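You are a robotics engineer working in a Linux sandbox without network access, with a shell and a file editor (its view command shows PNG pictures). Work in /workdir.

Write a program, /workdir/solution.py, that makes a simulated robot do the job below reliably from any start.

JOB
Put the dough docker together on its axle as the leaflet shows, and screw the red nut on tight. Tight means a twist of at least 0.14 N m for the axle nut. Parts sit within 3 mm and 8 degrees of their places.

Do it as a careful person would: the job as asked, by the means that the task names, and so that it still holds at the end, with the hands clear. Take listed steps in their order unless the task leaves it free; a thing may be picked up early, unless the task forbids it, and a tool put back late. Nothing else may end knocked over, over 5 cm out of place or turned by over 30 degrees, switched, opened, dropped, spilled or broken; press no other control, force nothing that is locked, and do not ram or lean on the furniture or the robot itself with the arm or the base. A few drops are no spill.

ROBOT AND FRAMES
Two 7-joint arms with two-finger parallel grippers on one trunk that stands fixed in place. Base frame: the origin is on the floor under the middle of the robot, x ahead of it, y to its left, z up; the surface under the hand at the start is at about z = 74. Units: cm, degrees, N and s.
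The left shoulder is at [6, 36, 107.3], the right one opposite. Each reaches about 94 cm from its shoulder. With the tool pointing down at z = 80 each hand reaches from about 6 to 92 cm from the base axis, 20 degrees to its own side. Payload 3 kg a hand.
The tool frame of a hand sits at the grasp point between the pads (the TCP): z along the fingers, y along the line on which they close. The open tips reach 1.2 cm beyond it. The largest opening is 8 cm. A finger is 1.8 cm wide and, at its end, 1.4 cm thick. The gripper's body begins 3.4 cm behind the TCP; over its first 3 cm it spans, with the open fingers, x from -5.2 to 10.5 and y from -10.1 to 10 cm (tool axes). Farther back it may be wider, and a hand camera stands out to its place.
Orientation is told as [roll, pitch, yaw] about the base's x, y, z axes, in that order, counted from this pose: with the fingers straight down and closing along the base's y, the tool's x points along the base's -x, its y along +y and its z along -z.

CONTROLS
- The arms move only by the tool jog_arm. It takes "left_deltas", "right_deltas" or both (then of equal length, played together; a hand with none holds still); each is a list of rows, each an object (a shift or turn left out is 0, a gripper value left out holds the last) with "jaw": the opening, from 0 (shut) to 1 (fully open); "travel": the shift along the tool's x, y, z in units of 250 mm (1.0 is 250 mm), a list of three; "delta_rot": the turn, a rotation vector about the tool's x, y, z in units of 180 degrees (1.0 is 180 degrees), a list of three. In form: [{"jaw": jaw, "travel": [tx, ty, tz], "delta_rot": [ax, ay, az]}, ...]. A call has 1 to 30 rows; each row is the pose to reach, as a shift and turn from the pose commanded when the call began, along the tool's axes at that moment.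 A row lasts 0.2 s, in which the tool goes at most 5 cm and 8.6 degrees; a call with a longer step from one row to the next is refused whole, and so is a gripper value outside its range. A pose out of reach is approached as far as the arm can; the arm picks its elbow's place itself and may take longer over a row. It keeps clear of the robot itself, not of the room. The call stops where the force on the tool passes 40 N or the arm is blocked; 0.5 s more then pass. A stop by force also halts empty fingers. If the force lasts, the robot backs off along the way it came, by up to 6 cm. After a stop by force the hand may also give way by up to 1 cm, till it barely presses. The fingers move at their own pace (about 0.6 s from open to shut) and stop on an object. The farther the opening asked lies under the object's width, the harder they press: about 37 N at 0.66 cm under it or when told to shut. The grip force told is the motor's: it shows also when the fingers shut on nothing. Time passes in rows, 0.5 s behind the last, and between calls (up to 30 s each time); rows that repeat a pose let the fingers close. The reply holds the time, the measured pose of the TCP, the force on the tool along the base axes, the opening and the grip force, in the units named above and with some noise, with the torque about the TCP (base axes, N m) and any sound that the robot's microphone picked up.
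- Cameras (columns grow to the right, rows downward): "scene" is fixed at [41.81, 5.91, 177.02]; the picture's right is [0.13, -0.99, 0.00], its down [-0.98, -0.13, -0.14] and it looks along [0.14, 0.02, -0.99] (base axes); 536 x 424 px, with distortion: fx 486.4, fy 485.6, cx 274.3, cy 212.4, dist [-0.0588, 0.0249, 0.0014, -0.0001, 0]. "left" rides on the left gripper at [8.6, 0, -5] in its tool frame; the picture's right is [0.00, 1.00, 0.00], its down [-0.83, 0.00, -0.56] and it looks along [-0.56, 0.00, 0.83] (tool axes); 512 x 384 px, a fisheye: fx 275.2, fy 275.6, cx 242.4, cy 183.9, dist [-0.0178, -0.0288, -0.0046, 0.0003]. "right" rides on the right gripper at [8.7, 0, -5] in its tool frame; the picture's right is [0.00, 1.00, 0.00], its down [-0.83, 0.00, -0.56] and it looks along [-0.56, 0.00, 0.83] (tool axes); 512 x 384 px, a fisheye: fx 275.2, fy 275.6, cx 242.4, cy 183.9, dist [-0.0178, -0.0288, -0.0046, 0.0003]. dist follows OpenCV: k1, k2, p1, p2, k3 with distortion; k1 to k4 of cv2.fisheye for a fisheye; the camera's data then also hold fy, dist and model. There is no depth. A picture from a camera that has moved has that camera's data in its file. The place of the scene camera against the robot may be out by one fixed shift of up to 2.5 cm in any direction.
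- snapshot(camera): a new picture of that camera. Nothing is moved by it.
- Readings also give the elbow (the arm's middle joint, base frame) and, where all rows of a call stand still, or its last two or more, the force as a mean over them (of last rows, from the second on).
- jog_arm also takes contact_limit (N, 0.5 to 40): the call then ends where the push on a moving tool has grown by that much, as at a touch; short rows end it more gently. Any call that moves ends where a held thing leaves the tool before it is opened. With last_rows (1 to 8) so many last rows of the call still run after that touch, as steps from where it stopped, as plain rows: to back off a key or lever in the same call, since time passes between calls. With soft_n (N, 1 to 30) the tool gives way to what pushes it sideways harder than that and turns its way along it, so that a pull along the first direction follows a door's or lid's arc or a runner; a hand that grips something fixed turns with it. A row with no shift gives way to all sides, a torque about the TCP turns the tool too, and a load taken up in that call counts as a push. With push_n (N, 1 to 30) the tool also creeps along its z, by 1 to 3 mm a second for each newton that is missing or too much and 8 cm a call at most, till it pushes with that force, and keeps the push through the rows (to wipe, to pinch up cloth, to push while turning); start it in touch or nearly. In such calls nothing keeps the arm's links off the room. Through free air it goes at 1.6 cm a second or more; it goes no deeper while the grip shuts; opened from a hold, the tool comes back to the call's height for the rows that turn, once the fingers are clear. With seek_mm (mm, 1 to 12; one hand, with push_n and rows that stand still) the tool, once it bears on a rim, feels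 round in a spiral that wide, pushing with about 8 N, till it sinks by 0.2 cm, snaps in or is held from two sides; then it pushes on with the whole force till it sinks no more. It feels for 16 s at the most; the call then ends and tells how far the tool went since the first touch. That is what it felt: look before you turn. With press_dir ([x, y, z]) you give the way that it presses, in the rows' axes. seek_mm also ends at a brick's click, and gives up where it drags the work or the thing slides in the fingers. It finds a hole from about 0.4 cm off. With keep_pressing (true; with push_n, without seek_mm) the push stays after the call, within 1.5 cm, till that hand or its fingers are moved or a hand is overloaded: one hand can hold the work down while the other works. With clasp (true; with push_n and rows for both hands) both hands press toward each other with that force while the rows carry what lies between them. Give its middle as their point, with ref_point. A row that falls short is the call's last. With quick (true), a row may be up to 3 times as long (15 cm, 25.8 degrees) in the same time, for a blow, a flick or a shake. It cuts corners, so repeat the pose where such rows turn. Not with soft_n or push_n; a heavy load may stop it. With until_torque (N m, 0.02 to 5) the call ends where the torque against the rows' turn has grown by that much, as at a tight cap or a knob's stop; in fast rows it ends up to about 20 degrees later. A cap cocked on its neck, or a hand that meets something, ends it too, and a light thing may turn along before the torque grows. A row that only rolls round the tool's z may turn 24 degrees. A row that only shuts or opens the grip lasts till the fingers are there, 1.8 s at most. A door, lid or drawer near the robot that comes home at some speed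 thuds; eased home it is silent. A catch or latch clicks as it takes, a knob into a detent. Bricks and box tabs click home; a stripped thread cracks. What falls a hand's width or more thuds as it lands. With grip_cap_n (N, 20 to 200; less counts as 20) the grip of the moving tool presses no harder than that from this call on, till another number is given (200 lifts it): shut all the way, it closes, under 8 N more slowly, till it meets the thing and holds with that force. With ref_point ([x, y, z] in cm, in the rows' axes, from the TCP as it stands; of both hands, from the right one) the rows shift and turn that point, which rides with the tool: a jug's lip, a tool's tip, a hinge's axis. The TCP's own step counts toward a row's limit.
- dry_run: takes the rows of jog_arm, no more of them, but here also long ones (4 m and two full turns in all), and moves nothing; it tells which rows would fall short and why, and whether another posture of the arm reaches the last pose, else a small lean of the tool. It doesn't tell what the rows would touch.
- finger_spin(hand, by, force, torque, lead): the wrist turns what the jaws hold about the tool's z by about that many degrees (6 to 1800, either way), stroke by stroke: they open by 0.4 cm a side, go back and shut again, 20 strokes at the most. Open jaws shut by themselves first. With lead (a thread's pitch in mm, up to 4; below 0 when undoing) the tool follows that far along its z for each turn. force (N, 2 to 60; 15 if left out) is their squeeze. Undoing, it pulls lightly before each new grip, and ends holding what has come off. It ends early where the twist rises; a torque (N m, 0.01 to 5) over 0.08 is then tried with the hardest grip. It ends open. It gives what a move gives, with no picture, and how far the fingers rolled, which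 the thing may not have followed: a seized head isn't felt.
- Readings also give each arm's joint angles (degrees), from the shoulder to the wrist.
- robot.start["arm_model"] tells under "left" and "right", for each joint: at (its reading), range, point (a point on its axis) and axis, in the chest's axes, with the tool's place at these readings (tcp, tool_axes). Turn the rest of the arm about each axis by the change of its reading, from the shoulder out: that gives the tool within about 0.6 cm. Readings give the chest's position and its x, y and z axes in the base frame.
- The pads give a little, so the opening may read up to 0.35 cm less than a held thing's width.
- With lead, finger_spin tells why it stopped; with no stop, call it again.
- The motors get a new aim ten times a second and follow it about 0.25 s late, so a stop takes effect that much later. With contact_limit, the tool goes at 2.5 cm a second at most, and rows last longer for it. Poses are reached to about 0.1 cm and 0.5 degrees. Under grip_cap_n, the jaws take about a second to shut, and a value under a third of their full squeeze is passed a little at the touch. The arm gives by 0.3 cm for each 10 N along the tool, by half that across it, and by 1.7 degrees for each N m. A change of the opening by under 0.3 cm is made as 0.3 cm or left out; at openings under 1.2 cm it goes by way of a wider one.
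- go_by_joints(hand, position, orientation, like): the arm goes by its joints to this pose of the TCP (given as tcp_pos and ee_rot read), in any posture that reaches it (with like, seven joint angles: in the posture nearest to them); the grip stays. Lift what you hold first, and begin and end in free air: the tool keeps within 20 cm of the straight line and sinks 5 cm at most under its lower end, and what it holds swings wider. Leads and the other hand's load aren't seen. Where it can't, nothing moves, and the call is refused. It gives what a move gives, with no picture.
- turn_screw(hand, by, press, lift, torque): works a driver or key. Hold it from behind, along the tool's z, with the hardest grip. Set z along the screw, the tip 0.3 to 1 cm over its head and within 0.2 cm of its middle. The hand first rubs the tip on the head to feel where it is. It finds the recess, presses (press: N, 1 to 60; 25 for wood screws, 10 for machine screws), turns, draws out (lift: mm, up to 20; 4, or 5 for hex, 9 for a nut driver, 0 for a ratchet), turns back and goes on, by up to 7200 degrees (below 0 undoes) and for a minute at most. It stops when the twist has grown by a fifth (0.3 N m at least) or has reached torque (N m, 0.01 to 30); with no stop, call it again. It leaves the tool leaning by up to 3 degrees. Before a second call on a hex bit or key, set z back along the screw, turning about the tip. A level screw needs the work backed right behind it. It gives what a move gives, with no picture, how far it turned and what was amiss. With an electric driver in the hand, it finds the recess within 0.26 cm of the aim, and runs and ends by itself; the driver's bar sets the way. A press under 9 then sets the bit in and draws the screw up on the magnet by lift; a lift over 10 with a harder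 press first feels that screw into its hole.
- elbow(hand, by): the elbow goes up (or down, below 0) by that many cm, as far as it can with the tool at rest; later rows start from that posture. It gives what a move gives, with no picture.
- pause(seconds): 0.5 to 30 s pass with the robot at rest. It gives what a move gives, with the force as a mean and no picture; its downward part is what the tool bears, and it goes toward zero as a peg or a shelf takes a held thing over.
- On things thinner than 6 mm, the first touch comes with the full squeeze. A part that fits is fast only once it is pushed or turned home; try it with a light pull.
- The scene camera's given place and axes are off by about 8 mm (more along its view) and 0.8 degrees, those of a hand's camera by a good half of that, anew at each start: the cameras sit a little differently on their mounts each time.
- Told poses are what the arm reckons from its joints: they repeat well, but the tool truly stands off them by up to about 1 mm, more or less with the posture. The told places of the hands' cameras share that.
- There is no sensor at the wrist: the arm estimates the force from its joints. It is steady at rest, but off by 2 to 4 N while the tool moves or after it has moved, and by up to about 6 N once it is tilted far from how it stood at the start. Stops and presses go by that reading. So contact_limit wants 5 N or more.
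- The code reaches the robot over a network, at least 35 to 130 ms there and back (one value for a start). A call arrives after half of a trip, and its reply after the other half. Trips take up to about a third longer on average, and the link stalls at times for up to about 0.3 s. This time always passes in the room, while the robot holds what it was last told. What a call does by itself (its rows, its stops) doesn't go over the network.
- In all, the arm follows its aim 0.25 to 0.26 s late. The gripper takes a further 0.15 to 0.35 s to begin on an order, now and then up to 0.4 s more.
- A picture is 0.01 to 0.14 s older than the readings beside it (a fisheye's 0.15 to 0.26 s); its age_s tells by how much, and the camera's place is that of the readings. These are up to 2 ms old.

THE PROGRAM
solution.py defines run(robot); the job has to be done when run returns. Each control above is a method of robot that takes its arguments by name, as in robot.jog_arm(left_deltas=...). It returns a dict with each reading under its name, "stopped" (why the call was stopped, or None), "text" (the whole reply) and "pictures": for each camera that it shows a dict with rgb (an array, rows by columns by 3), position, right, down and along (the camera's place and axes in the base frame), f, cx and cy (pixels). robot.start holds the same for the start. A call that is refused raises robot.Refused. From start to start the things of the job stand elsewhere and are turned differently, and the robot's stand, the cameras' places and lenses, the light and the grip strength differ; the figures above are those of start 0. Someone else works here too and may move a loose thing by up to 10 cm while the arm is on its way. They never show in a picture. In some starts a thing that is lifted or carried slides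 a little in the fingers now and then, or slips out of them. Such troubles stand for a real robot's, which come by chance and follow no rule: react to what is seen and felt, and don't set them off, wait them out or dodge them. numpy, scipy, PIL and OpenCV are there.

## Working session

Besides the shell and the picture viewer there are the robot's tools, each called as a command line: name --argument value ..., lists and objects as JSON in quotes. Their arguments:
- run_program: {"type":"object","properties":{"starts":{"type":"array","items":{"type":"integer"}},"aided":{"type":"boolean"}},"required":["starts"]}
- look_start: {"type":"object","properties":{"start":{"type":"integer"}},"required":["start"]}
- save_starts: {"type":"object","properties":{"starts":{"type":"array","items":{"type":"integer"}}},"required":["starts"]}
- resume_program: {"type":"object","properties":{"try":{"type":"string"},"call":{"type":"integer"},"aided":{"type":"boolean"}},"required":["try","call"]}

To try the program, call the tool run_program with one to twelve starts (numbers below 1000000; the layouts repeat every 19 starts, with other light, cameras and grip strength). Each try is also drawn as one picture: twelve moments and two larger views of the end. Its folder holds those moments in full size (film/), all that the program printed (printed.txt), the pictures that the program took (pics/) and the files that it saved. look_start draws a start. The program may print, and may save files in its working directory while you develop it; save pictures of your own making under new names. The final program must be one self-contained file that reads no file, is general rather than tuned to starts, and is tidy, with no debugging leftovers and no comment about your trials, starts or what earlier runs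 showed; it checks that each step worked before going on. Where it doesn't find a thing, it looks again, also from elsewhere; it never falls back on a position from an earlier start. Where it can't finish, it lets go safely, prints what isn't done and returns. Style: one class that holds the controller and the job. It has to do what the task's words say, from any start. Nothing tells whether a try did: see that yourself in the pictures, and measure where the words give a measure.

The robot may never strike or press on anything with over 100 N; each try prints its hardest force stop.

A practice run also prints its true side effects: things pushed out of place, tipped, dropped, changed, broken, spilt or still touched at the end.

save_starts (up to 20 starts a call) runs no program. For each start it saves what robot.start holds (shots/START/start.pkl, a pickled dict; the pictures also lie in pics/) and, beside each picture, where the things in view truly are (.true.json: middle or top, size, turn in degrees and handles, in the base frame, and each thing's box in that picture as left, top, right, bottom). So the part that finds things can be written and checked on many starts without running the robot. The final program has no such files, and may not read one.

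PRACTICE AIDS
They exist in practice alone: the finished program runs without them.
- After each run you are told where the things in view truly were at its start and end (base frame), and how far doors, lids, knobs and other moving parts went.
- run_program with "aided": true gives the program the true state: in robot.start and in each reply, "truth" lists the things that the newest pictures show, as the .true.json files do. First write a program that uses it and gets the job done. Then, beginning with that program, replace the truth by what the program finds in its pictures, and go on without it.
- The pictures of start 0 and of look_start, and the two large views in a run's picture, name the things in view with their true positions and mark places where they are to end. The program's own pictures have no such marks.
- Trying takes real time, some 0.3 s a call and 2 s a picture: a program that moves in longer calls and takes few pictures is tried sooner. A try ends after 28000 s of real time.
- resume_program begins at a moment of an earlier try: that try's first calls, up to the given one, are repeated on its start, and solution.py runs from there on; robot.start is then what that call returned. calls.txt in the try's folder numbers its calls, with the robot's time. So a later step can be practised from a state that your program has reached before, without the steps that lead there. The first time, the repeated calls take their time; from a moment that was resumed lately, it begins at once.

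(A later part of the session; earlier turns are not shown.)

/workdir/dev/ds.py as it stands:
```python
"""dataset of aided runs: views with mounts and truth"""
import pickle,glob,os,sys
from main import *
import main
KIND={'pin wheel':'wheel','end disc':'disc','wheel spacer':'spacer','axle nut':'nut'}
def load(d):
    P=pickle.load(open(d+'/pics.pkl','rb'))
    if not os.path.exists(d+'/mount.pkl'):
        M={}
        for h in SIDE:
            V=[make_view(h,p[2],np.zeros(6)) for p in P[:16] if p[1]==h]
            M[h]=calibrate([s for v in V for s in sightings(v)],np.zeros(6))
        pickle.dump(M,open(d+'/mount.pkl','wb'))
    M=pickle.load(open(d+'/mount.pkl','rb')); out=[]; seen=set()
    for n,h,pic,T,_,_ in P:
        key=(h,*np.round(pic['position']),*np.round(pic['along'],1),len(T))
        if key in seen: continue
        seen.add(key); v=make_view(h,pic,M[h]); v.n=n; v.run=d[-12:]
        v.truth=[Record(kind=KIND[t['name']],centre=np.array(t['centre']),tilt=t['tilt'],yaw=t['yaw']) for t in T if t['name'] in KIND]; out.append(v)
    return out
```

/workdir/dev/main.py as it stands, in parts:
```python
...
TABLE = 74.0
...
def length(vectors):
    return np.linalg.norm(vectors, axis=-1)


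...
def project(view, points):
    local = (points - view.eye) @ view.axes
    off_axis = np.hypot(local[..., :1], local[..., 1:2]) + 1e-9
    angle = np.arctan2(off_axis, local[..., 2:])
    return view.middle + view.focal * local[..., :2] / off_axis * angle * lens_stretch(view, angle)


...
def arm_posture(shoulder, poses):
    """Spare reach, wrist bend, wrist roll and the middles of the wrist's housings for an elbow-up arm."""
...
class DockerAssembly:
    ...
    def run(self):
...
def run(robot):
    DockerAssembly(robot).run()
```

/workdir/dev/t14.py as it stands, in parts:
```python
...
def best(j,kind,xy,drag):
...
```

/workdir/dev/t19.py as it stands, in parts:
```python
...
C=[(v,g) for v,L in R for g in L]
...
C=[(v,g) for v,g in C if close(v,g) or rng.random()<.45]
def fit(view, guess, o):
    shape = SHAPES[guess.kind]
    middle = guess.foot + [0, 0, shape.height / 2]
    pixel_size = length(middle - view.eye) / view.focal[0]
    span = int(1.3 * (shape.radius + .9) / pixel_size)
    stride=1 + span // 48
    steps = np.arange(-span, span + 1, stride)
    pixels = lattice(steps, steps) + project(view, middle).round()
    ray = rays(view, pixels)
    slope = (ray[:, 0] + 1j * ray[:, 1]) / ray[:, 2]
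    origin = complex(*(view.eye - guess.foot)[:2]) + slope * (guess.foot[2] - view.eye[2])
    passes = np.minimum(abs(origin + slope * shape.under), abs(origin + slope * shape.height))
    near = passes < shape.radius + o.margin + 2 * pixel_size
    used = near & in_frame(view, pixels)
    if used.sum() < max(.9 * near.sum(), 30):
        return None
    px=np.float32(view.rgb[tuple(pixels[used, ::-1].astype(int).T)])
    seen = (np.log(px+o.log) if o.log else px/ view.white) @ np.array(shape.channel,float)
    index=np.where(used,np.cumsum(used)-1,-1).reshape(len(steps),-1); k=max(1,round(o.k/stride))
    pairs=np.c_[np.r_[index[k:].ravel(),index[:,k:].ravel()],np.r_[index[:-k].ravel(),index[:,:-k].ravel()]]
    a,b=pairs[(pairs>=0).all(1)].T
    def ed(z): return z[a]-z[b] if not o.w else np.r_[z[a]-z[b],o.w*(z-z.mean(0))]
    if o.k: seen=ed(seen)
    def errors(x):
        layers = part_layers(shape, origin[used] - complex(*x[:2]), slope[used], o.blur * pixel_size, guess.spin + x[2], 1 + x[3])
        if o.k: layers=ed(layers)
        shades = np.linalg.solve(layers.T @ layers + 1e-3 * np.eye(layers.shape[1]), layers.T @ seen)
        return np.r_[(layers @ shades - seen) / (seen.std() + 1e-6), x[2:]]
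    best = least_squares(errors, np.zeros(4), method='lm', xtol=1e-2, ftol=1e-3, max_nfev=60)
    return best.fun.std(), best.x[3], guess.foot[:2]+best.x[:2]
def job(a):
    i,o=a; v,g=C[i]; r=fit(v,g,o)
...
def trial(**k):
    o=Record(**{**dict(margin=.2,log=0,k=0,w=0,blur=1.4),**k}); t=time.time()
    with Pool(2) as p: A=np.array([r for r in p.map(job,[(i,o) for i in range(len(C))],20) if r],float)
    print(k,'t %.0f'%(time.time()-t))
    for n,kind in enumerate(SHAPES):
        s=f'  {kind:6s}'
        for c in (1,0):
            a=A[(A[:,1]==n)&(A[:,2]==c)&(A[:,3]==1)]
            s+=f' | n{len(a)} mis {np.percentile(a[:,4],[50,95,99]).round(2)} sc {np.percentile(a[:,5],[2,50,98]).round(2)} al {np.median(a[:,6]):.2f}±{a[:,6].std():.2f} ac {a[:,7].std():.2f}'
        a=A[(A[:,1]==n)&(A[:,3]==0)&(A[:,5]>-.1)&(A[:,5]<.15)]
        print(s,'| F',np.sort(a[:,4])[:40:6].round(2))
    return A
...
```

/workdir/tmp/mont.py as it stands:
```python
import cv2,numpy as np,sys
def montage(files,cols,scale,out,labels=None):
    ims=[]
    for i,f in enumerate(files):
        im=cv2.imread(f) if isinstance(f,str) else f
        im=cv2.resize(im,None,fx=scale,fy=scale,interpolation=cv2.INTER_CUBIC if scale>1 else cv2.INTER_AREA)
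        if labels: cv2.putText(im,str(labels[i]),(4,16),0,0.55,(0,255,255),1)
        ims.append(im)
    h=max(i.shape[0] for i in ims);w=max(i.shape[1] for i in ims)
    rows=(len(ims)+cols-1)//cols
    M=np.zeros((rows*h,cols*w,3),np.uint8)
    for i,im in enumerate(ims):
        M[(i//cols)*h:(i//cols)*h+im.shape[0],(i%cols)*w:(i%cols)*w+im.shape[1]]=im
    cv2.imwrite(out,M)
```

View /workdir/tmp/a.png

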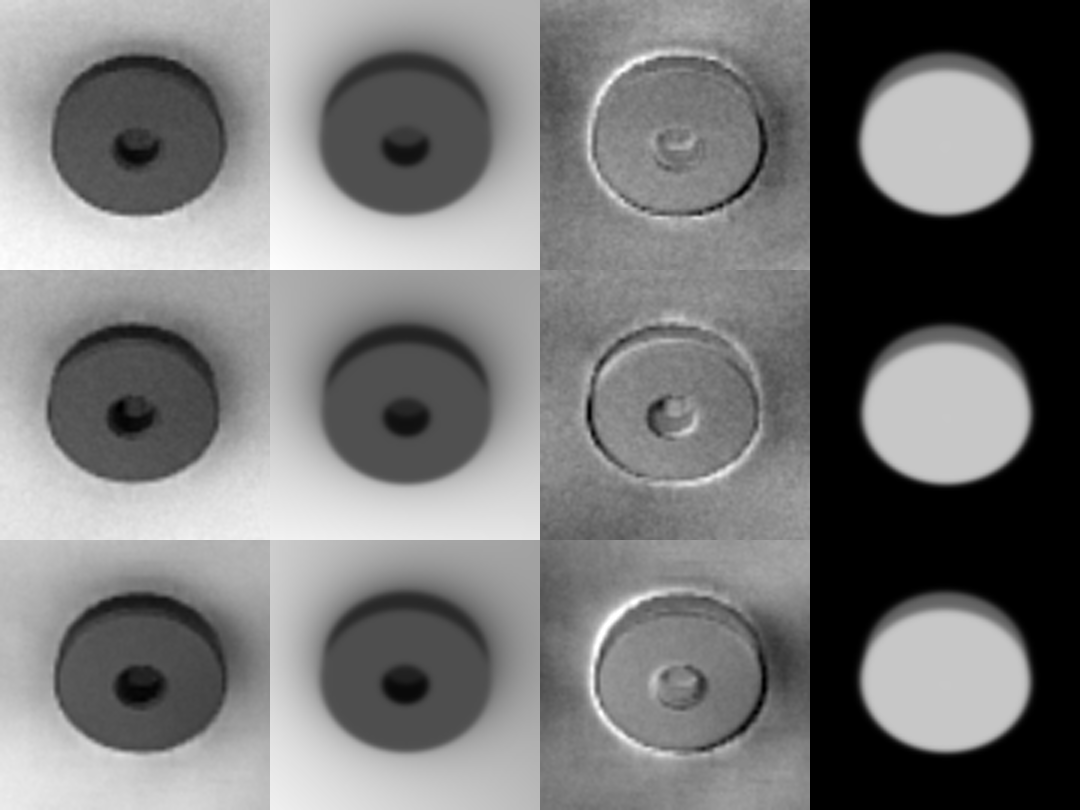

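```bash
cd /workdir/dev && export OMP_NUM_THREADS=1 OPENBLAS_NUM_THREADS=1 && python - <<'E'
s=open('t19.py').read()
s=s.replace("def fit(view, guess, o):","""def fit(view,guess,o):
    if o.pre:
        r=fit1(view,guess,Record(**{**vars(o),**o.pre}))
        if r is None: return None
        guess=Record(kind=guess.kind,foot=np.r_[r[2],TABLE],spin=r[3])
    return fit1(view,guess,o)
def fit1(view, guess, o):""")
s=s.replace("o.blur * pixel_size, guess.spin + x[2], 1 + x[3])","max(o.blur * pixel_size,o.minblur), guess.spin + x[2], 1 + o.sc*x[3])")
s=s.replace("guess.foot[:2]+best.x[:2]\n","guess.foot[:2]+best.x[:2], guess.spin+best.x[2]\n")
s=s.replace("blur=1.4)","blur=1.4,pre=None,minblur=0,sc=1)")
open('t19.py','w').write(s)
E
python t19.py "[dict(pre=dict(sc=0,margin=.6)),dict(margin=.3,pre=dict(sc=0,margin=.6,minblur=.2)),dict(margin=.3,log=30,pre=dict(sc=0,margin=.6,minblur=.2)),dict(margin=.3,log=30,k=2,w=.1,pre=dict(k=0,sc=0,margin=.6,minblur=.2))]" 2>&1 | tail -20
```

```text
{'pre': {'sc': 0, 'margin': 0.6}} t 15
  disc   | n30 mis [0.22 0.29 0.31] sc [-0.01  0.01  0.05] al 0.02±0.05 ac 0.07 | n103 mis [0.21 0.46 0.71] sc [-0.14  0.01  0.03] al 0.01±0.07 ac 0.13 | F [0.22 0.37 0.39 0.4  0.43 0.46 0.49]
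  wheel  | n73 mis [0.28 0.39 0.5 ] sc [-0.01  0.    0.04] al 0.05±0.07 ac 0.06 | n235 mis [0.28 0.38 0.52] sc [-0.03  0.    0.06] al 0.03±0.08 ac 0.08 | F [0.59]
  spacer | n59 mis [0.14 0.2  0.23] sc [0.03 0.04 0.05] al 0.01±0.06 ac 0.05 | n235 mis [0.13 0.41 0.56] sc [-0.08  0.03  0.09] al -0.01±0.12 ac 0.12 | F [0.39]
  nut    | n11 mis [0.11 0.12 0.13] sc [-0.01 -0.    0.  ] al -0.05±0.05 ac 0.04 | n77 mis [0.07 0.11 0.12] sc [-0.03 -0.01  0.02] al -0.03±0.07 ac 0.07 | F [0.09 0.11 0.31]
{'margin': 0.3, 'pre': {'sc': 0, 'margin': 0.6, 'minblur': 0.2}} t 17
  disc   | n30 mis [0.2  0.24 0.28] sc [-0.01  0.01  0.02] al 0.02±0.05 ac 0.07 | n102 mis [0.2  0.44 0.71] sc [-0.14  0.01  0.04] al 0.00±0.08 ac 0.13 | F [0.22 0.36 0.37 0.4  0.43 0.46 0.51]
  wheel  | n73 mis [0.28 0.39 0.5 ] sc [-0.01  0.    0.04] al 0.05±0.07 ac 0.06 | n235 mis [0.28 0.39 0.53] sc [-0.03  0.    0.06] al 0.03±0.08 ac 0.08 | F [0.61]
  spacer | n59 mis [0.13 0.18 0.21] sc [0.03 0.04 0.05] al 0.01±0.06 ac 0.05 | n235 mis [0.12 0.4  0.56] sc [-0.07  0.03  0.09] al -0.00±0.12 ac 0.11 | F [0.39]
  nut    | n11 mis [0.1  0.11 0.11] sc [-0.01 -0.    0.  ] al -0.05±0.05 ac 0.04 | n77 mis [0.07 0.11 0.12] sc [-0.03 -0.01  0.02] al -0.03±0.06 ac 0.07 | F [0.09 0.11 0.3 ]
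{'margin': 0.3, 'log': 30, 'pre': {'sc': 0, 'margin': 0.6, 'minblur': 0.2}} t 14
  disc   | n30 mis [0.22 0.28 0.29] sc [-0.01  0.    0.02] al 0.02±0.05 ac 0.07 | n102 mis [0.23 0.47 0.69] sc [-0.15  0.01  0.03] al 0.00±0.07 ac 0.13 | F [0.34 0.42 0.46 0.51 0.53 0.54 0.59]
  wheel  | n73 mis [0.32 0.42 0.56] sc [-0.    0.02  0.05] al 0.05±0.07 ac 0.06 | n235 mis [0.32 0.44 0.56] sc [-0.02  0.02  0.1 ] al 0.04±0.08 ac 0.08 | F [0.63]
  spacer | n59 mis [0.16 0.23 0.26] sc [0.   0.02 0.04] al 0.03±0.06 ac 0.05 | n235 mis [0.16 0.38 0.52] sc [-0.11 -0.01  0.06] al 0.06±0.11 ac 0.11 | F [0.43]
  nut    | n11 mis [0.1  0.15 0.16] sc [-0.01 -0.01  0.  ] al -0.04±0.04 ac 0.04 | n77 mis [0.1  0.15 0.16] sc [-0.07 -0.02  0.03] al -0.00±0.07 ac 0.07 | F [0.09 0.14 0.31]
{'margin': 0.3, 'log': 30, 'k': 2, 'w': 0.1, 'pre': {'k': 0, 'sc': 0, 'margin': 0.6, 'minblur': 0.2}} t 20
  disc   | n30 mis [0.45 0.53 0.55] sc [-0.    0.01  0.01] al 0.02±0.05 ac 0.06 | n102 mis [0.37 0.61 0.74] sc [-0.03  0.    0.02] al -0.00±0.07 ac 0.07 | F [0.55 0.59 0.66 0.71 0.73 0.74 0.77]
  wheel  | n73 mis [0.57 0.71 0.77] sc [-0.    0.02  0.05] al 0.05±0.07 ac 0.06 | n235 mis [0.47 0.63 0.7 ] sc [-0.    0.03  0.1 ] al 0.04±0.09 ac 0.08 | F [0.79 0.96]
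  spacer | n59 mis [0.4  0.53 0.62] sc [-0.    0.02  0.04] al 0.02±0.06 ac 0.05 | n235 mis [0.35 0.6  0.73] sc [-0.11 -0.01  0.05] al 0.07±0.11 ac 0.10 | F [0.58]
  nut    | n11 mis [0.29 0.4  0.42] sc [-0.01 -0.01  0.  ] al -0.04±0.04 ac 0.04 | n77 mis [0.23 0.35 0.37] sc [-0.08 -0.03  0.02] al 0.01±0.08 ac 0.07 | F [0.2  0.34 0.51]
```

```bash
cd /workdir/dev && export OMP_NUM_THREADS=1 OPENBLAS_NUM_THREADS=1 && cat > t21.py <<'E'
import t19
from t19 import *
import sys; sys.path.insert(0,'../tmp')
from mont import montage
t19.C=C=[(v,g) for v,L in R for g in L]
A=trial(margin=.3,pre=dict(sc=0,margin=.6,minblur=.2))
ims=[];labs=[]
F=A[(A[:,3]==0)&(A[:,4]<np.array([.38,.6,.4,.4])[A[:,1].astype(int)])&(A[:,5]>-.1)&(A[:,5]<.15)]
F=F[np.lexsort((F[:,4],F[:,1]))]; print(len(F)); seen=set()
for a in F:
    v,g=C[int(a[0])]; key=(v.run,g.kind,*np.round(g.foot/4))
    if key in seen: continue
    seen.add(key)
    c=project(v,g.foot).round().astype(int); r=int(4*275/length(g.foot-v.eye))
    im=cv2.getRectSubPix(v.rgb[...,::-1].copy(),(2*r,2*r),tuple(c.astype(float))); ims.append(cv2.resize(im,(150,150),interpolation=cv2.INTER_CUBIC)); labs.append(f'{v.run[-3:]}:{v.n} {a[4]:.2f} {a[5]:.2f}')
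montage(ims[:48],8,1,'../tmp/a.png',labs)
E
python t21.py
```

```text
{'margin': 0.3, 'pre': {'sc': 0, 'margin': 0.6, 'minblur': 0.2}} t 30
  disc   | n30 mis [0.2  0.24 0.28] sc [-0.01  0.01  0.02] al 0.02±0.05 ac 0.07 | n262 mis [0.19 0.4  0.68] sc [-0.05  0.01  0.04] al 0.01±0.11 ac 0.11 | F [0.22 0.32 0.36 0.37 0.39 0.4  0.42]
  wheel  | n73 mis [0.28 0.39 0.5 ] sc [-0.01  0.    0.04] al 0.05±0.07 ac 0.06 | n519 mis [0.28 0.51 0.69] sc [-0.05  0.    0.06] al 0.03±0.08 ac 0.07 | F [0.55 0.61 0.74]
  spacer | n59 mis [0.13 0.18 0.21] sc [0.03 0.04 0.05] al 0.01±0.06 ac 0.05 | n474 mis [0.13 0.3  0.54] sc [-0.05  0.03  0.07] al -0.00±0.11 ac 0.11 | F [0.2  0.53]
  nut    | n11 mis [0.1  0.11 0.11] sc [-0.01 -0.    0.  ] al -0.05±0.05 ac 0.04 | n171 mis [0.07 0.11 0.13] sc [-0.03 -0.01  0.02] al -0.03±0.07 ac 0.08 | F [0.09 0.1  0.27 0.39]
51
```

View /workdir/tmp/a.png

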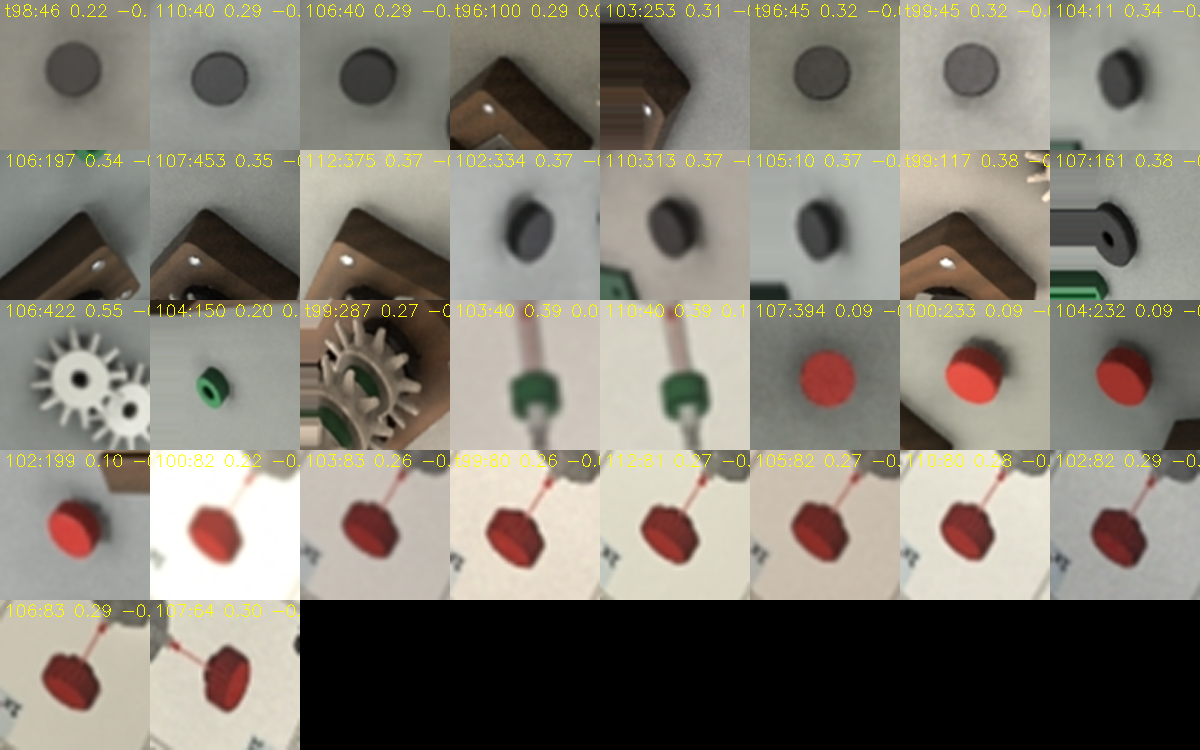

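```bash
cd /workdir/dev && python - <<'E'
import pickle,numpy as np
for run,a,b in [(107,372,378),(103,353,364)]:
    R=pickle.load(open(f'../runs/019_start{run}/readings.pkl','rb'))
    for n,name,h,kw,r in R:
        if a<=n<=b:
            t=[t for t in r.get('truth') or [] if t['name']=='axle nut']
            print(run,n,name,kw if name!='finger_spin' else '',r.get(f'{h}_tcp_pos'),r.get(f'{h}_ee_rot'),r.get(f'{h}_force'),r.get(f'{h}_wrist_torque'),r.get(f'{h}_grip_width'),(r.get('stopped') or '')[:60],[(x['centre'],x['tilt']) for x in t])
            if name=='finger_spin': print('     ',[l for l in r['text'].split('\n') if not l.startswith(('left_','right_','chest','time'))][:3])
E
grep -h "left the tool" -B6 ../runs/01[5-9]*/log.txt | cut -c1-150 | grep "left the tool\|< pick"; grep -c "" ../runs/019_start107/log.txt; grep -h "^ *[0-9]* *[0-9.]* axle" ../runs/019_start107/log.txt ../runs/019_start103/log.txt | cut -c1-120
```

```text
107 372 jog_arm {} [63.36, 11.08, 93.34] [-0.1, 0.0, 0.0] [-1.2, 0.5, 0.8] [-0.04, -0.01, -0.03] 2.69  [([63.4, 11.1, 92.6], 0)]
107 373 pause {'seconds': 0.5} [37.97, -35.97, 105.07] [0.0, 0.1, -0.1] [-1.5, 0.7, 1.6] [0.0, -0.12, 0.0] 4.72  [([63.4, 11.1, 92.6], 0)]
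107 374 snapshot {'camera': 'left'} None None None None None  [([63.4, 11.1, 92.6], 0)]
107 375 jog_arm {'contact_limit': 6} [63.44, 11.06, 90.68] [-0.2, 0.1, -0.1] [-1.1, -0.9, -4.3] [-0.07, -0.07, -0.1] 2.69 stopped in row 5 (left hand): the force on the tool changed  [([63.5, 11.1, 90.0], 1)]
107 376 finger_spin  [63.41, 11.31, 90.94] [-0.1, -0.1, -60.1] [-1.4, 0.2, -0.1] [-0.16, 0.05, 0.09] 0.0 the grip shut on nothing [([63.8, 23.0, 75.0], 35)]
      ['heard: thud', 'fingers rolled: 240.0', 'strokes: 2']
107 377 finger_spin  [63.41, 11.32, 90.94] [-0.1, -0.1, -60.1] [-1.3, 0.1, -0.1] [-0.14, 0.05, 0.09] 0.0 the jaws are shut, and hold nothing [([63.8, 23.0, 75.0], 35)]
      ['fingers rolled: 0.0', 'strokes: 0', 'stopped: the jaws are shut, and hold nothing']
107 378 finger_spin  [63.41, 11.32, 90.94] [-0.1, -0.1, -60.1] [-1.3, 0.4, -0.1] [-0.18, 0.06, 0.08] 0.0 the jaws are shut, and hold nothing [([63.8, 23.0, 75.0], 35)]
      ['fingers rolled: 0.0', 'strokes: 0', 'stopped: the jaws are shut, and hold nothing']
103 353 jog_arm {} [63.27, 1.04, 93.41] [-0.1, -0.2, -0.1] [1.1, 0.7, 0.0] [-0.02, 0.14, 0.18] 2.7  [([63.4, 1.1, 92.6], 1)]
103 354 pause {'seconds': 0.5} [38.0, -35.99, 105.0] [0.0, 0.3, 0.1] [-1.4, -0.3, 0.3] [0.07, 0.0, 0.0] 4.79  [([63.4, 1.1, 92.6], 1)]
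103 355 snapshot {'camera': 'left'} None None None None None  [([63.4, 1.1, 92.6], 1)]
103 356 jog_arm {'contact_limit': 6} [63.3, 1.0, 90.55] [0.0, 0.2, -0.1] [0.4, 0.4, 2.2] [-0.15, 0.02, 0.12] 2.7 stopped in row 5 (left hand): the force on the tool changed  [([63.4, 1.0, 89.8], 0)]
103 357 finger_spin  [63.24, 1.0, 90.32] [-0.5, -0.1, 179.7] [2.0, 1.2, 1.6] [0.0, 0.26, 0.03] 4.22  [([63.3, 1.0, 89.5], 0)]
      ['stops so far: 2', 'fingers rolled: 720.0', 'strokes: 5']
103 358 finger_spin  [63.16, 1.0, 90.17] [-1.1, 0.0, 179.6] [1.8, 0.2, -0.1] [-0.1, 0.36, 0.04] 4.22  [([63.3, 1.0, 89.3], 0)]
      ['stops so far: 2', 'fingers rolled: 720.0', 'strokes: 5']
103 359 finger_spin  [63.28, 0.88, 90.04] [-0.4, 1.4, -112.6] [2.4, 1.3, 0.3] [-0.08, 0.26, 0.11] 4.18 the twist at the wrist rose to the torque asked for [([63.3, 1.0, 89.1], 0)]
      ['stops so far: 2', 'fingers rolled: 679.0', 'strokes: 6']
103 360 jog_arm {} [63.28, 0.88, 90.04] [-0.4, 1.4, -112.6] [2.6, 1.3, 0.2] [-0.09, 0.3, 0.09] 4.18  [([63.3, 1.0, 89.1], 0)]
103 361 jog_arm {} [63.33, 0.91, 94.34] [-0.1, 1.3, -112.6] [1.0, 1.1, -1.2] [-0.04, 0.02, 0.08] 4.18  [([63.3, 1.0, 89.1], 0)]
103 362 go_by_joints {'hand': 'left', 'position': [63.28, 0.88, 94.4], 'like': [31.95235891932498, 31.2, 0.0, 96.5, 0.0, 55.8, -80.64764108067502], 'orientation': [0, 1.4, -112.6]} [63.3, 0.9, 94.45] [-0.1, 1.5, -112.6] [0.7, 0.6, 0.3] [0.06, 0.06, 0.03] 4.18  [([63.3, 1.0, 89.1], 0)]
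103 363 jog_arm {} [63.31, 1.02, 94.35] [-0.3, 0.0, 0.1] [0.1, 1.4, -1.0] [0.01, 0.05, 0.02] 4.18  [([63.3, 1.0, 89.1], 0)]
103 364 go_by_joints {'hand': 'left', 'position': [63.300000000000004, 1.0400000000000065, 94.4], 'like': [31.376560064285556, 29.8, 0.0, 97.3, 0.0, 54.2, 31.376560064285556], 'orientation': [0, 0.0, 0.0]} [63.31, 1.04, 94.46] [0.0, -0.2, 0.0] [0.5, 0.6, -0.6] [0.12, -0.09, 0.16] 4.18  [([63.3, 1.0, 89.1], 0)]
 190   255.0   < pick <wheel [76.18 34.51 74.  ] left [ 76.18  34.51  75.35 -16.26   0.  ] direct=True cost=0.0>
 191   256.4   ! jog_arm left row 3 (left hand): the held thing left the tool pos [76.18 34.44 95.32] w 2.71 {'heard': 'thud', 'stopped in row 3 (left
 123   166.2   < pick <wheel [58.32 32.37 74.  ] left [ 58.32  32.37  75.35 -20.82   0.  ] direct=True cost=0.0>
 124   167.5   ! jog_arm left row 3 (left hand): the held thing left the tool pos [58.29 32.43 95.48] w 2.88 {'heard': 'thud', 'stopped in row 3 (left
280
  91   112.9 axle {'left': array([63.35, 11.06]), 'right': array([63.31, 11.01])} mount {'left': array([ 0.3 , -0.67,  0
  92   120.8 axle {'left': array([63.3 ,  1.04]), 'right': array([63.2 ,  1.03])} mount {'left': array([-0.23, -0.36,  0
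```

```bash
cd /workdir && cat > dev/x1.py <<'E'
import numpy as np
def run(robot):
    S={'r':None}
    def show(tag,r):
        S['r']=r
        t=[t for t in robot.snapshot(camera='left').get('truth') or [] if t['name']=='axle nut']
        print(tag,r['left_tcp_pos'],np.round(r['left_ee_rot']),r['left_force'],r['left_grip_width'],(r.get('stopped') or '')[:50],[(x['centre'],x['tilt']) for x in t],[l[:110] for l in r['text'].split('\n') if not l.startswith(('left_','right_','chest','time','truth','hardest','stops'))][:4])
    def go(p,step=.8,**o):
        d=(np.array(p)-S['r']['left_tcp_pos'])*[-1,1,-1]; n=int(np.ceil(np.linalg.norm(d)/step+1e-6))
        S['r']=robot.jog_arm(left_deltas=[{'travel':(d*(i+1)/n/25).tolist()} for i in range(n)],**o); return S['r']
    S['r']=robot.jog_arm(left_deltas=[{}])
    for dx,dy in [(0,0),(-.15,0),(.15,0),(-.45,0),(-.15,.25),(.1,-.3)]:
        p=np.array([63.35+dx,11.06+dy,92.5]); go(p)
        show(f'off {dx},{dy} touch',go(p-[0,0,2.6],contact_limit=6))
        show('   seek',robot.jog_arm(left_deltas=[{}]*6,push_n=8,seek_mm=5))
        go(np.r_[S['r']['left_tcp_pos'][:2],92.5])
E
cp dev/x1.py solution.py
```

```text
(no output)
```

resume_program --try "runs/019_start107" --call 373 --aided true

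```text
start 107: the program ran to its end; ended at 619 s after 37 calls; force stops 0; side effects: dd nut is still touched; picture: runs/020_start107/film.png
truly, at the start (base frame, cm): end disc middle [59.3, 35.9, 74.4], turned -1.0 degrees; pin wheel middle [45.5, 19.5, 74.6], turned -144.0 degrees; wheel spacer middle [44.4, 2.4, 74.5], turned -124.0 degrees; pin wheel middle [77.4, 16.0, 74.6], turned -153.0 degrees; wheel spacer middle [67.4, -16.1, 74.5], turned 48.0 degrees; pin wheel middle [55.6, -5.5, 74.6], turned -73.0 degrees; wheel spacer middle [68.2, -9.9, 74.5], turned -57.0 degrees; pin wheel middle [70.1, 28.8, 74.6], turned -6.0 degrees; wheel spacer middle [73.1, -5.4, 74.5], turned -95.0 degrees; pin wheel middle [59.4, 23.0, 74.6], turned -139.0 degrees; end disc middle [71.1, -0.3, 74.4], turned 2.0 degrees; axle nut middle [69.4, 15.8, 74.9], turned -35.0 degrees; docker frame middle [63.3, 3.6, 82.8], turned -90.0 degrees; stone spring middle [55.3, -26.5, 74.8], turned -90.0 degrees
truly, at the end (base frame, cm): end disc middle [63.3, 11.0, 77.0], turned 10.0 degrees; pin wheel middle [63.3, 10.9, 84.5], turned -102.0 degrees; pin wheel middle [63.3, 11.0, 80.2], turned -133.0 degrees; wheel spacer middle [63.3, 11.0, 85.6], turned 99.0 degrees; pin wheel middle [63.3, 11.0, 86.7], turned -79.0 degrees; wheel spacer middle [63.3, 10.9, 81.2], turned -145.0 degrees; pin wheel middle [63.3, 11.0, 78.0], turned 14.0 degrees; wheel spacer middle [63.3, 10.9, 83.4], turned 148.0 degrees; pin wheel middle [63.3, 10.9, 82.3], turned -100.0 degrees; end disc middle [63.3, 10.9, 87.7], turned -150.0 degrees; axle nut middle [63.3, 10.6, 91.5], turned 147.0 degrees; docker frame middle [63.3, 3.6, 82.8], turned -90.0 degrees; dough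 docker leaflet middle [93.7, 7.0, 87.3], turned -90.0 degrees; bed stone middle [55.3, -33.5, 74.8], turned -90.0 degrees; cork pad middle [55.3, -41.5, 74.4], turned -90.0 degrees; stone spring middle [55.3, -26.5, 74.8], turned -90.0 degrees
n row 4 (left hand): the force on the too [([63.6, 11.0, 90.2], 1)] ["left joints allow a turn about the tool's z of: [260.0, -130.0]", 'stopped in row 4 (left hand): the force on the tool changed by as much as was asked; the commanded pose now li']
   seek [62.99, 11.18, 90.31] [ 1.  0. -1.] [3.9, -2.8, 5.5] 2.69  [([63.1, 11.2, 89.8], 1)] ["left joints allow a turn about the tool's z of: [260.0, -130.0]", 'the left tool went since the first touch: [-0.53, 0.13, -0.46]']
off -0.45,0 touch [62.92, 11.06, 90.77] [ 1.  1. -1.] [0.7, -1.2, -0.6] 2.67 stopped in row 4 (left hand): the force on the too [([63.0, 11.1, 90.2], 2)] ["left joints allow a turn about the tool's z of: [260.0, -130.0]", 'stopped in row 4 (left hand): the force on the tool changed by as much as was asked; the commanded pose now li']
   seek [63.51, 11.03, 90.34] [ 1.  1. -1.] [-3.3, 0.1, -0.9] 2.67 stopped in row 6 (left hand): it sank and bears ag [([63.6, 11.0, 89.8], 1)] ["left joints allow a turn about the tool's z of: [260.0, -130.0]", 'the left tool went since the first touch: [0.54, -0.06, -0.44]', 'stopped in row 6 (left hand): it sank and bears again, or is held from two sides; the commanded pose is now th']
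off -0.15,0.25 touch [63.19, 11.38, 90.8] [ 1.  1. -1.] [-2.4, -0.5, 0.5] 2.67 stopped in row 4 (left hand): the force on the too [([63.3, 11.4, 90.2], 1)] ["left joints allow a turn about the tool's z of: [260.0, -130.0]", 'stopped in row 4 (left hand): the force on the tool changed by as much as was asked; the commanded pose now li']
   seek [62.93, 11.04, 90.32] [ 1.  1. -3.] [2.2, -1.6, -0.1] 2.69 stopped in row 6 (left hand): it sank and bears ag [([63.0, 11.0, 89.8], 1)] ["left joints allow a turn about the tool's z of: [260.0, -130.0]", 'the left tool went since the first touch: [-0.3, -0.35, -0.46]', 'stopped in row 6 (left hand): it sank and bears again, or is held from two sides; the commanded pose is now th']
off 0.1,-0.3 touch [63.44, 10.74, 90.79] [ 1.  1. -3.] [-0.7, 0.5, 0.8] 2.69 stopped in row 4 (left hand): the force on the too [([63.5, 10.7, 90.2], 2)] ["left joints allow a turn about the tool's z of: [260.0, -130.0]", 'stopped in row 4 (left hand): the force on the tool changed by as much as was asked; the commanded pose now li']
   seek [63.26, 10.48, 90.29] [ 1.  1. -3.] [-1.3, 0.6, 10.0] 2.69  [([63.3, 10.5, 89.7], 2)] ["left joints allow a turn about the tool's z of: [260.0, -130.0]", 'the left tool went since the first touch: [-0.25, -0.24, -0.49]']
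```

```bash
cd /workdir && cut -c1-330 runs/020_start107/printed.txt | sed 's/"left joints allow[^"]*",//' | head -5
```

```text
off 0,0 touch [63.35, 11.08, 90.96] [-0.  0.  0.] [-0.7, 0.4, 0.9] 2.69 stopped in row 4 (left hand): the force on the too [([63.4, 11.1, 90.2], 0)] [ 'stopped in row 4 (left hand): the force on the tool changed by as much as was asked; the commanded pose now li']
   seek [63.24, 11.41, 90.41] [-0.  0. -2.] [-3.0, -4.8, 8.1] 2.67  [([63.3, 11.4, 89.8], 1)] [ 'the left tool went since the first touch: [-0.2, 0.41, -0.43]']
off -0.15,0 touch [63.17, 11.08, 90.36] [ 0.  0. -2.] [-0.7, 0.8, 0.7] 2.67 stopped in row 4 (left hand): the force on the too [([63.3, 11.1, 89.7], 0)] [ 'stopped in row 4 (left hand): the force on the tool changed by as much as was asked; the commanded pose now 
   seek [63.27, 11.33, 90.34] [ 0. -0. -1.] [-0.7, -1.4, 4.5] 2.69  [([63.3, 11.3, 89.8], 1)] [ 'the left tool went since the first touch: [0.03, 0.29, -0.03]']
off 0.15,0 touch [63.51, 11.05, 90.81] [ 0.  0. -1.] [-1.9, -1.3, -0.8] 2.67 stopped in row 4 (left hand): the force on the too [([63.6, 11.0, 90.2], 1)] [ 'stopped in row 4 (left hand): the force on the tool changed by as much as was asked; the commanded pose now
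```

```bash
cd /workdir/dev && export OMP_NUM_THREADS=1 OPENBLAS_NUM_THREADS=1 && cat elb.py; python - <<'E'
from main import *
import pickle,glob
rows=[]
for d in sorted(glob.glob('../runs/019_*')):
    for n,name,h,kw,r in pickle.load(open(d+'/readings.pkl','rb')):
        if 'left_elbow' not in r or h!='left': continue
        p=np.array([[*r['left_tcp_pos'],r['left_ee_rot'][2],r['left_ee_rot'][1]]]); sh=np.array([6,36,107.3])
        hs=arm_posture(sh,p)[3][0]; e=hs[1]+(hs[4]-hs[1])*3.927
        rows.append((length(p[0,:2]-sh[:2]),p[0,2],r['left_elbow'][1],e[1],r['left_joint angles'][2],length(e-r['left_elbow']),p[0,1],r['left_joint angles'][1]))
A=np.array(rows)
for lo,hi in [(0,36),(36,42),(42,48),(48,55),(55,65),(65,100)]:
    a=A[(A[:,0]>=lo)&(A[:,0]<hi)]
    print(lo,hi,len(a),'elbow y max',a[:,2].max().round(1),'y-model',np.percentile(a[:,2]-a[:,3],[0,1,50,99,100]).round(1),'j3',np.percentile(a[:,4],[0,1,99,100]).round())
a=A[(A[:,0]>46)&(A[:,2]>38.5)]; print(len(a)); print(a[np.argsort(-a[:,2])][:12].round(1))
E
```

```text
import pickle,sys
R=pickle.load(open(sys.argv[1]+'/readings.pkl','rb'))
for n,name,h,kw,r in R:
    if name in('jog_arm','elbow','go_by_joints') and h==sys.argv[2] and int(sys.argv[3])<=n<=int(sys.argv[4]): print(n,r[h+'_tcp_pos'],r[h+'_ee_rot'],r[h+'_elbow'],r[h+'_joint angles'],(r['stopped'] or '')[:70])
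0 36 214 elbow y max 42.8 y-model [-0.8 -0.7  1.   5.9  6.7] j3 [-16. -15.   2.   2.]
36 42 32 elbow y max 41.3 y-model [-3.5 -3.1  0.2  3.8  3.8] j3 [-13. -13.  14.  16.]
42 48 166 elbow y max 37.3 y-model [-2.5 -1.9 -0.2  1.8  2. ] j3 [-15. -14.  14.  16.]
48 55 259 elbow y max 36.1 y-model [-1.8 -1.7 -0.   2.7  3. ] j3 [-18. -17.  18.  21.]
55 65 1015 elbow y max 39.6 y-model [-4.3 -2.   0.2  6.2  7.4] j3 [-26. -15.  33.  39.]
65 100 958 elbow y max 39.9 y-model [-9.9 -2.5  0.2  4.4  7.2] j3 [-42. -14.  26.  38.]
12
[[68.  83.7 39.9 37.4 13.9  2.5 33.9 38.4]
 [59.9 75.4 39.6 39.6  0.1  0.1 44.2 39.2]
 [59.9 75.3 39.6 39.6  0.1  0.1 44.3 39.3]
 [60.  81.4 39.3 39.2  0.1  0.1 44.3 31.4]
 [68.4 75.6 39.2 36.5 13.   2.7 32.1 48.5]
 [68.4 75.6 39.2 36.5 13.   2.7 32.1 48.5]
 [60.  83.4 39.1 39.1  0.1  0.1 44.3 29. ]
 [59.9 83.4 39.1 39.1  0.1  0.  44.2 28.9]
 [68.3 83.6 39.  36.6 13.4  2.4 32.2 38.7]
 [68.1 85.6 38.8 36.6 13.1  2.2 32.1 35.9]
 [68.2 85.6 38.8 36.6 13.   2.2 32.  36.2]
 [68.3 85.6 38.8 36.6 13.   2.2 32.  36.2]]
```

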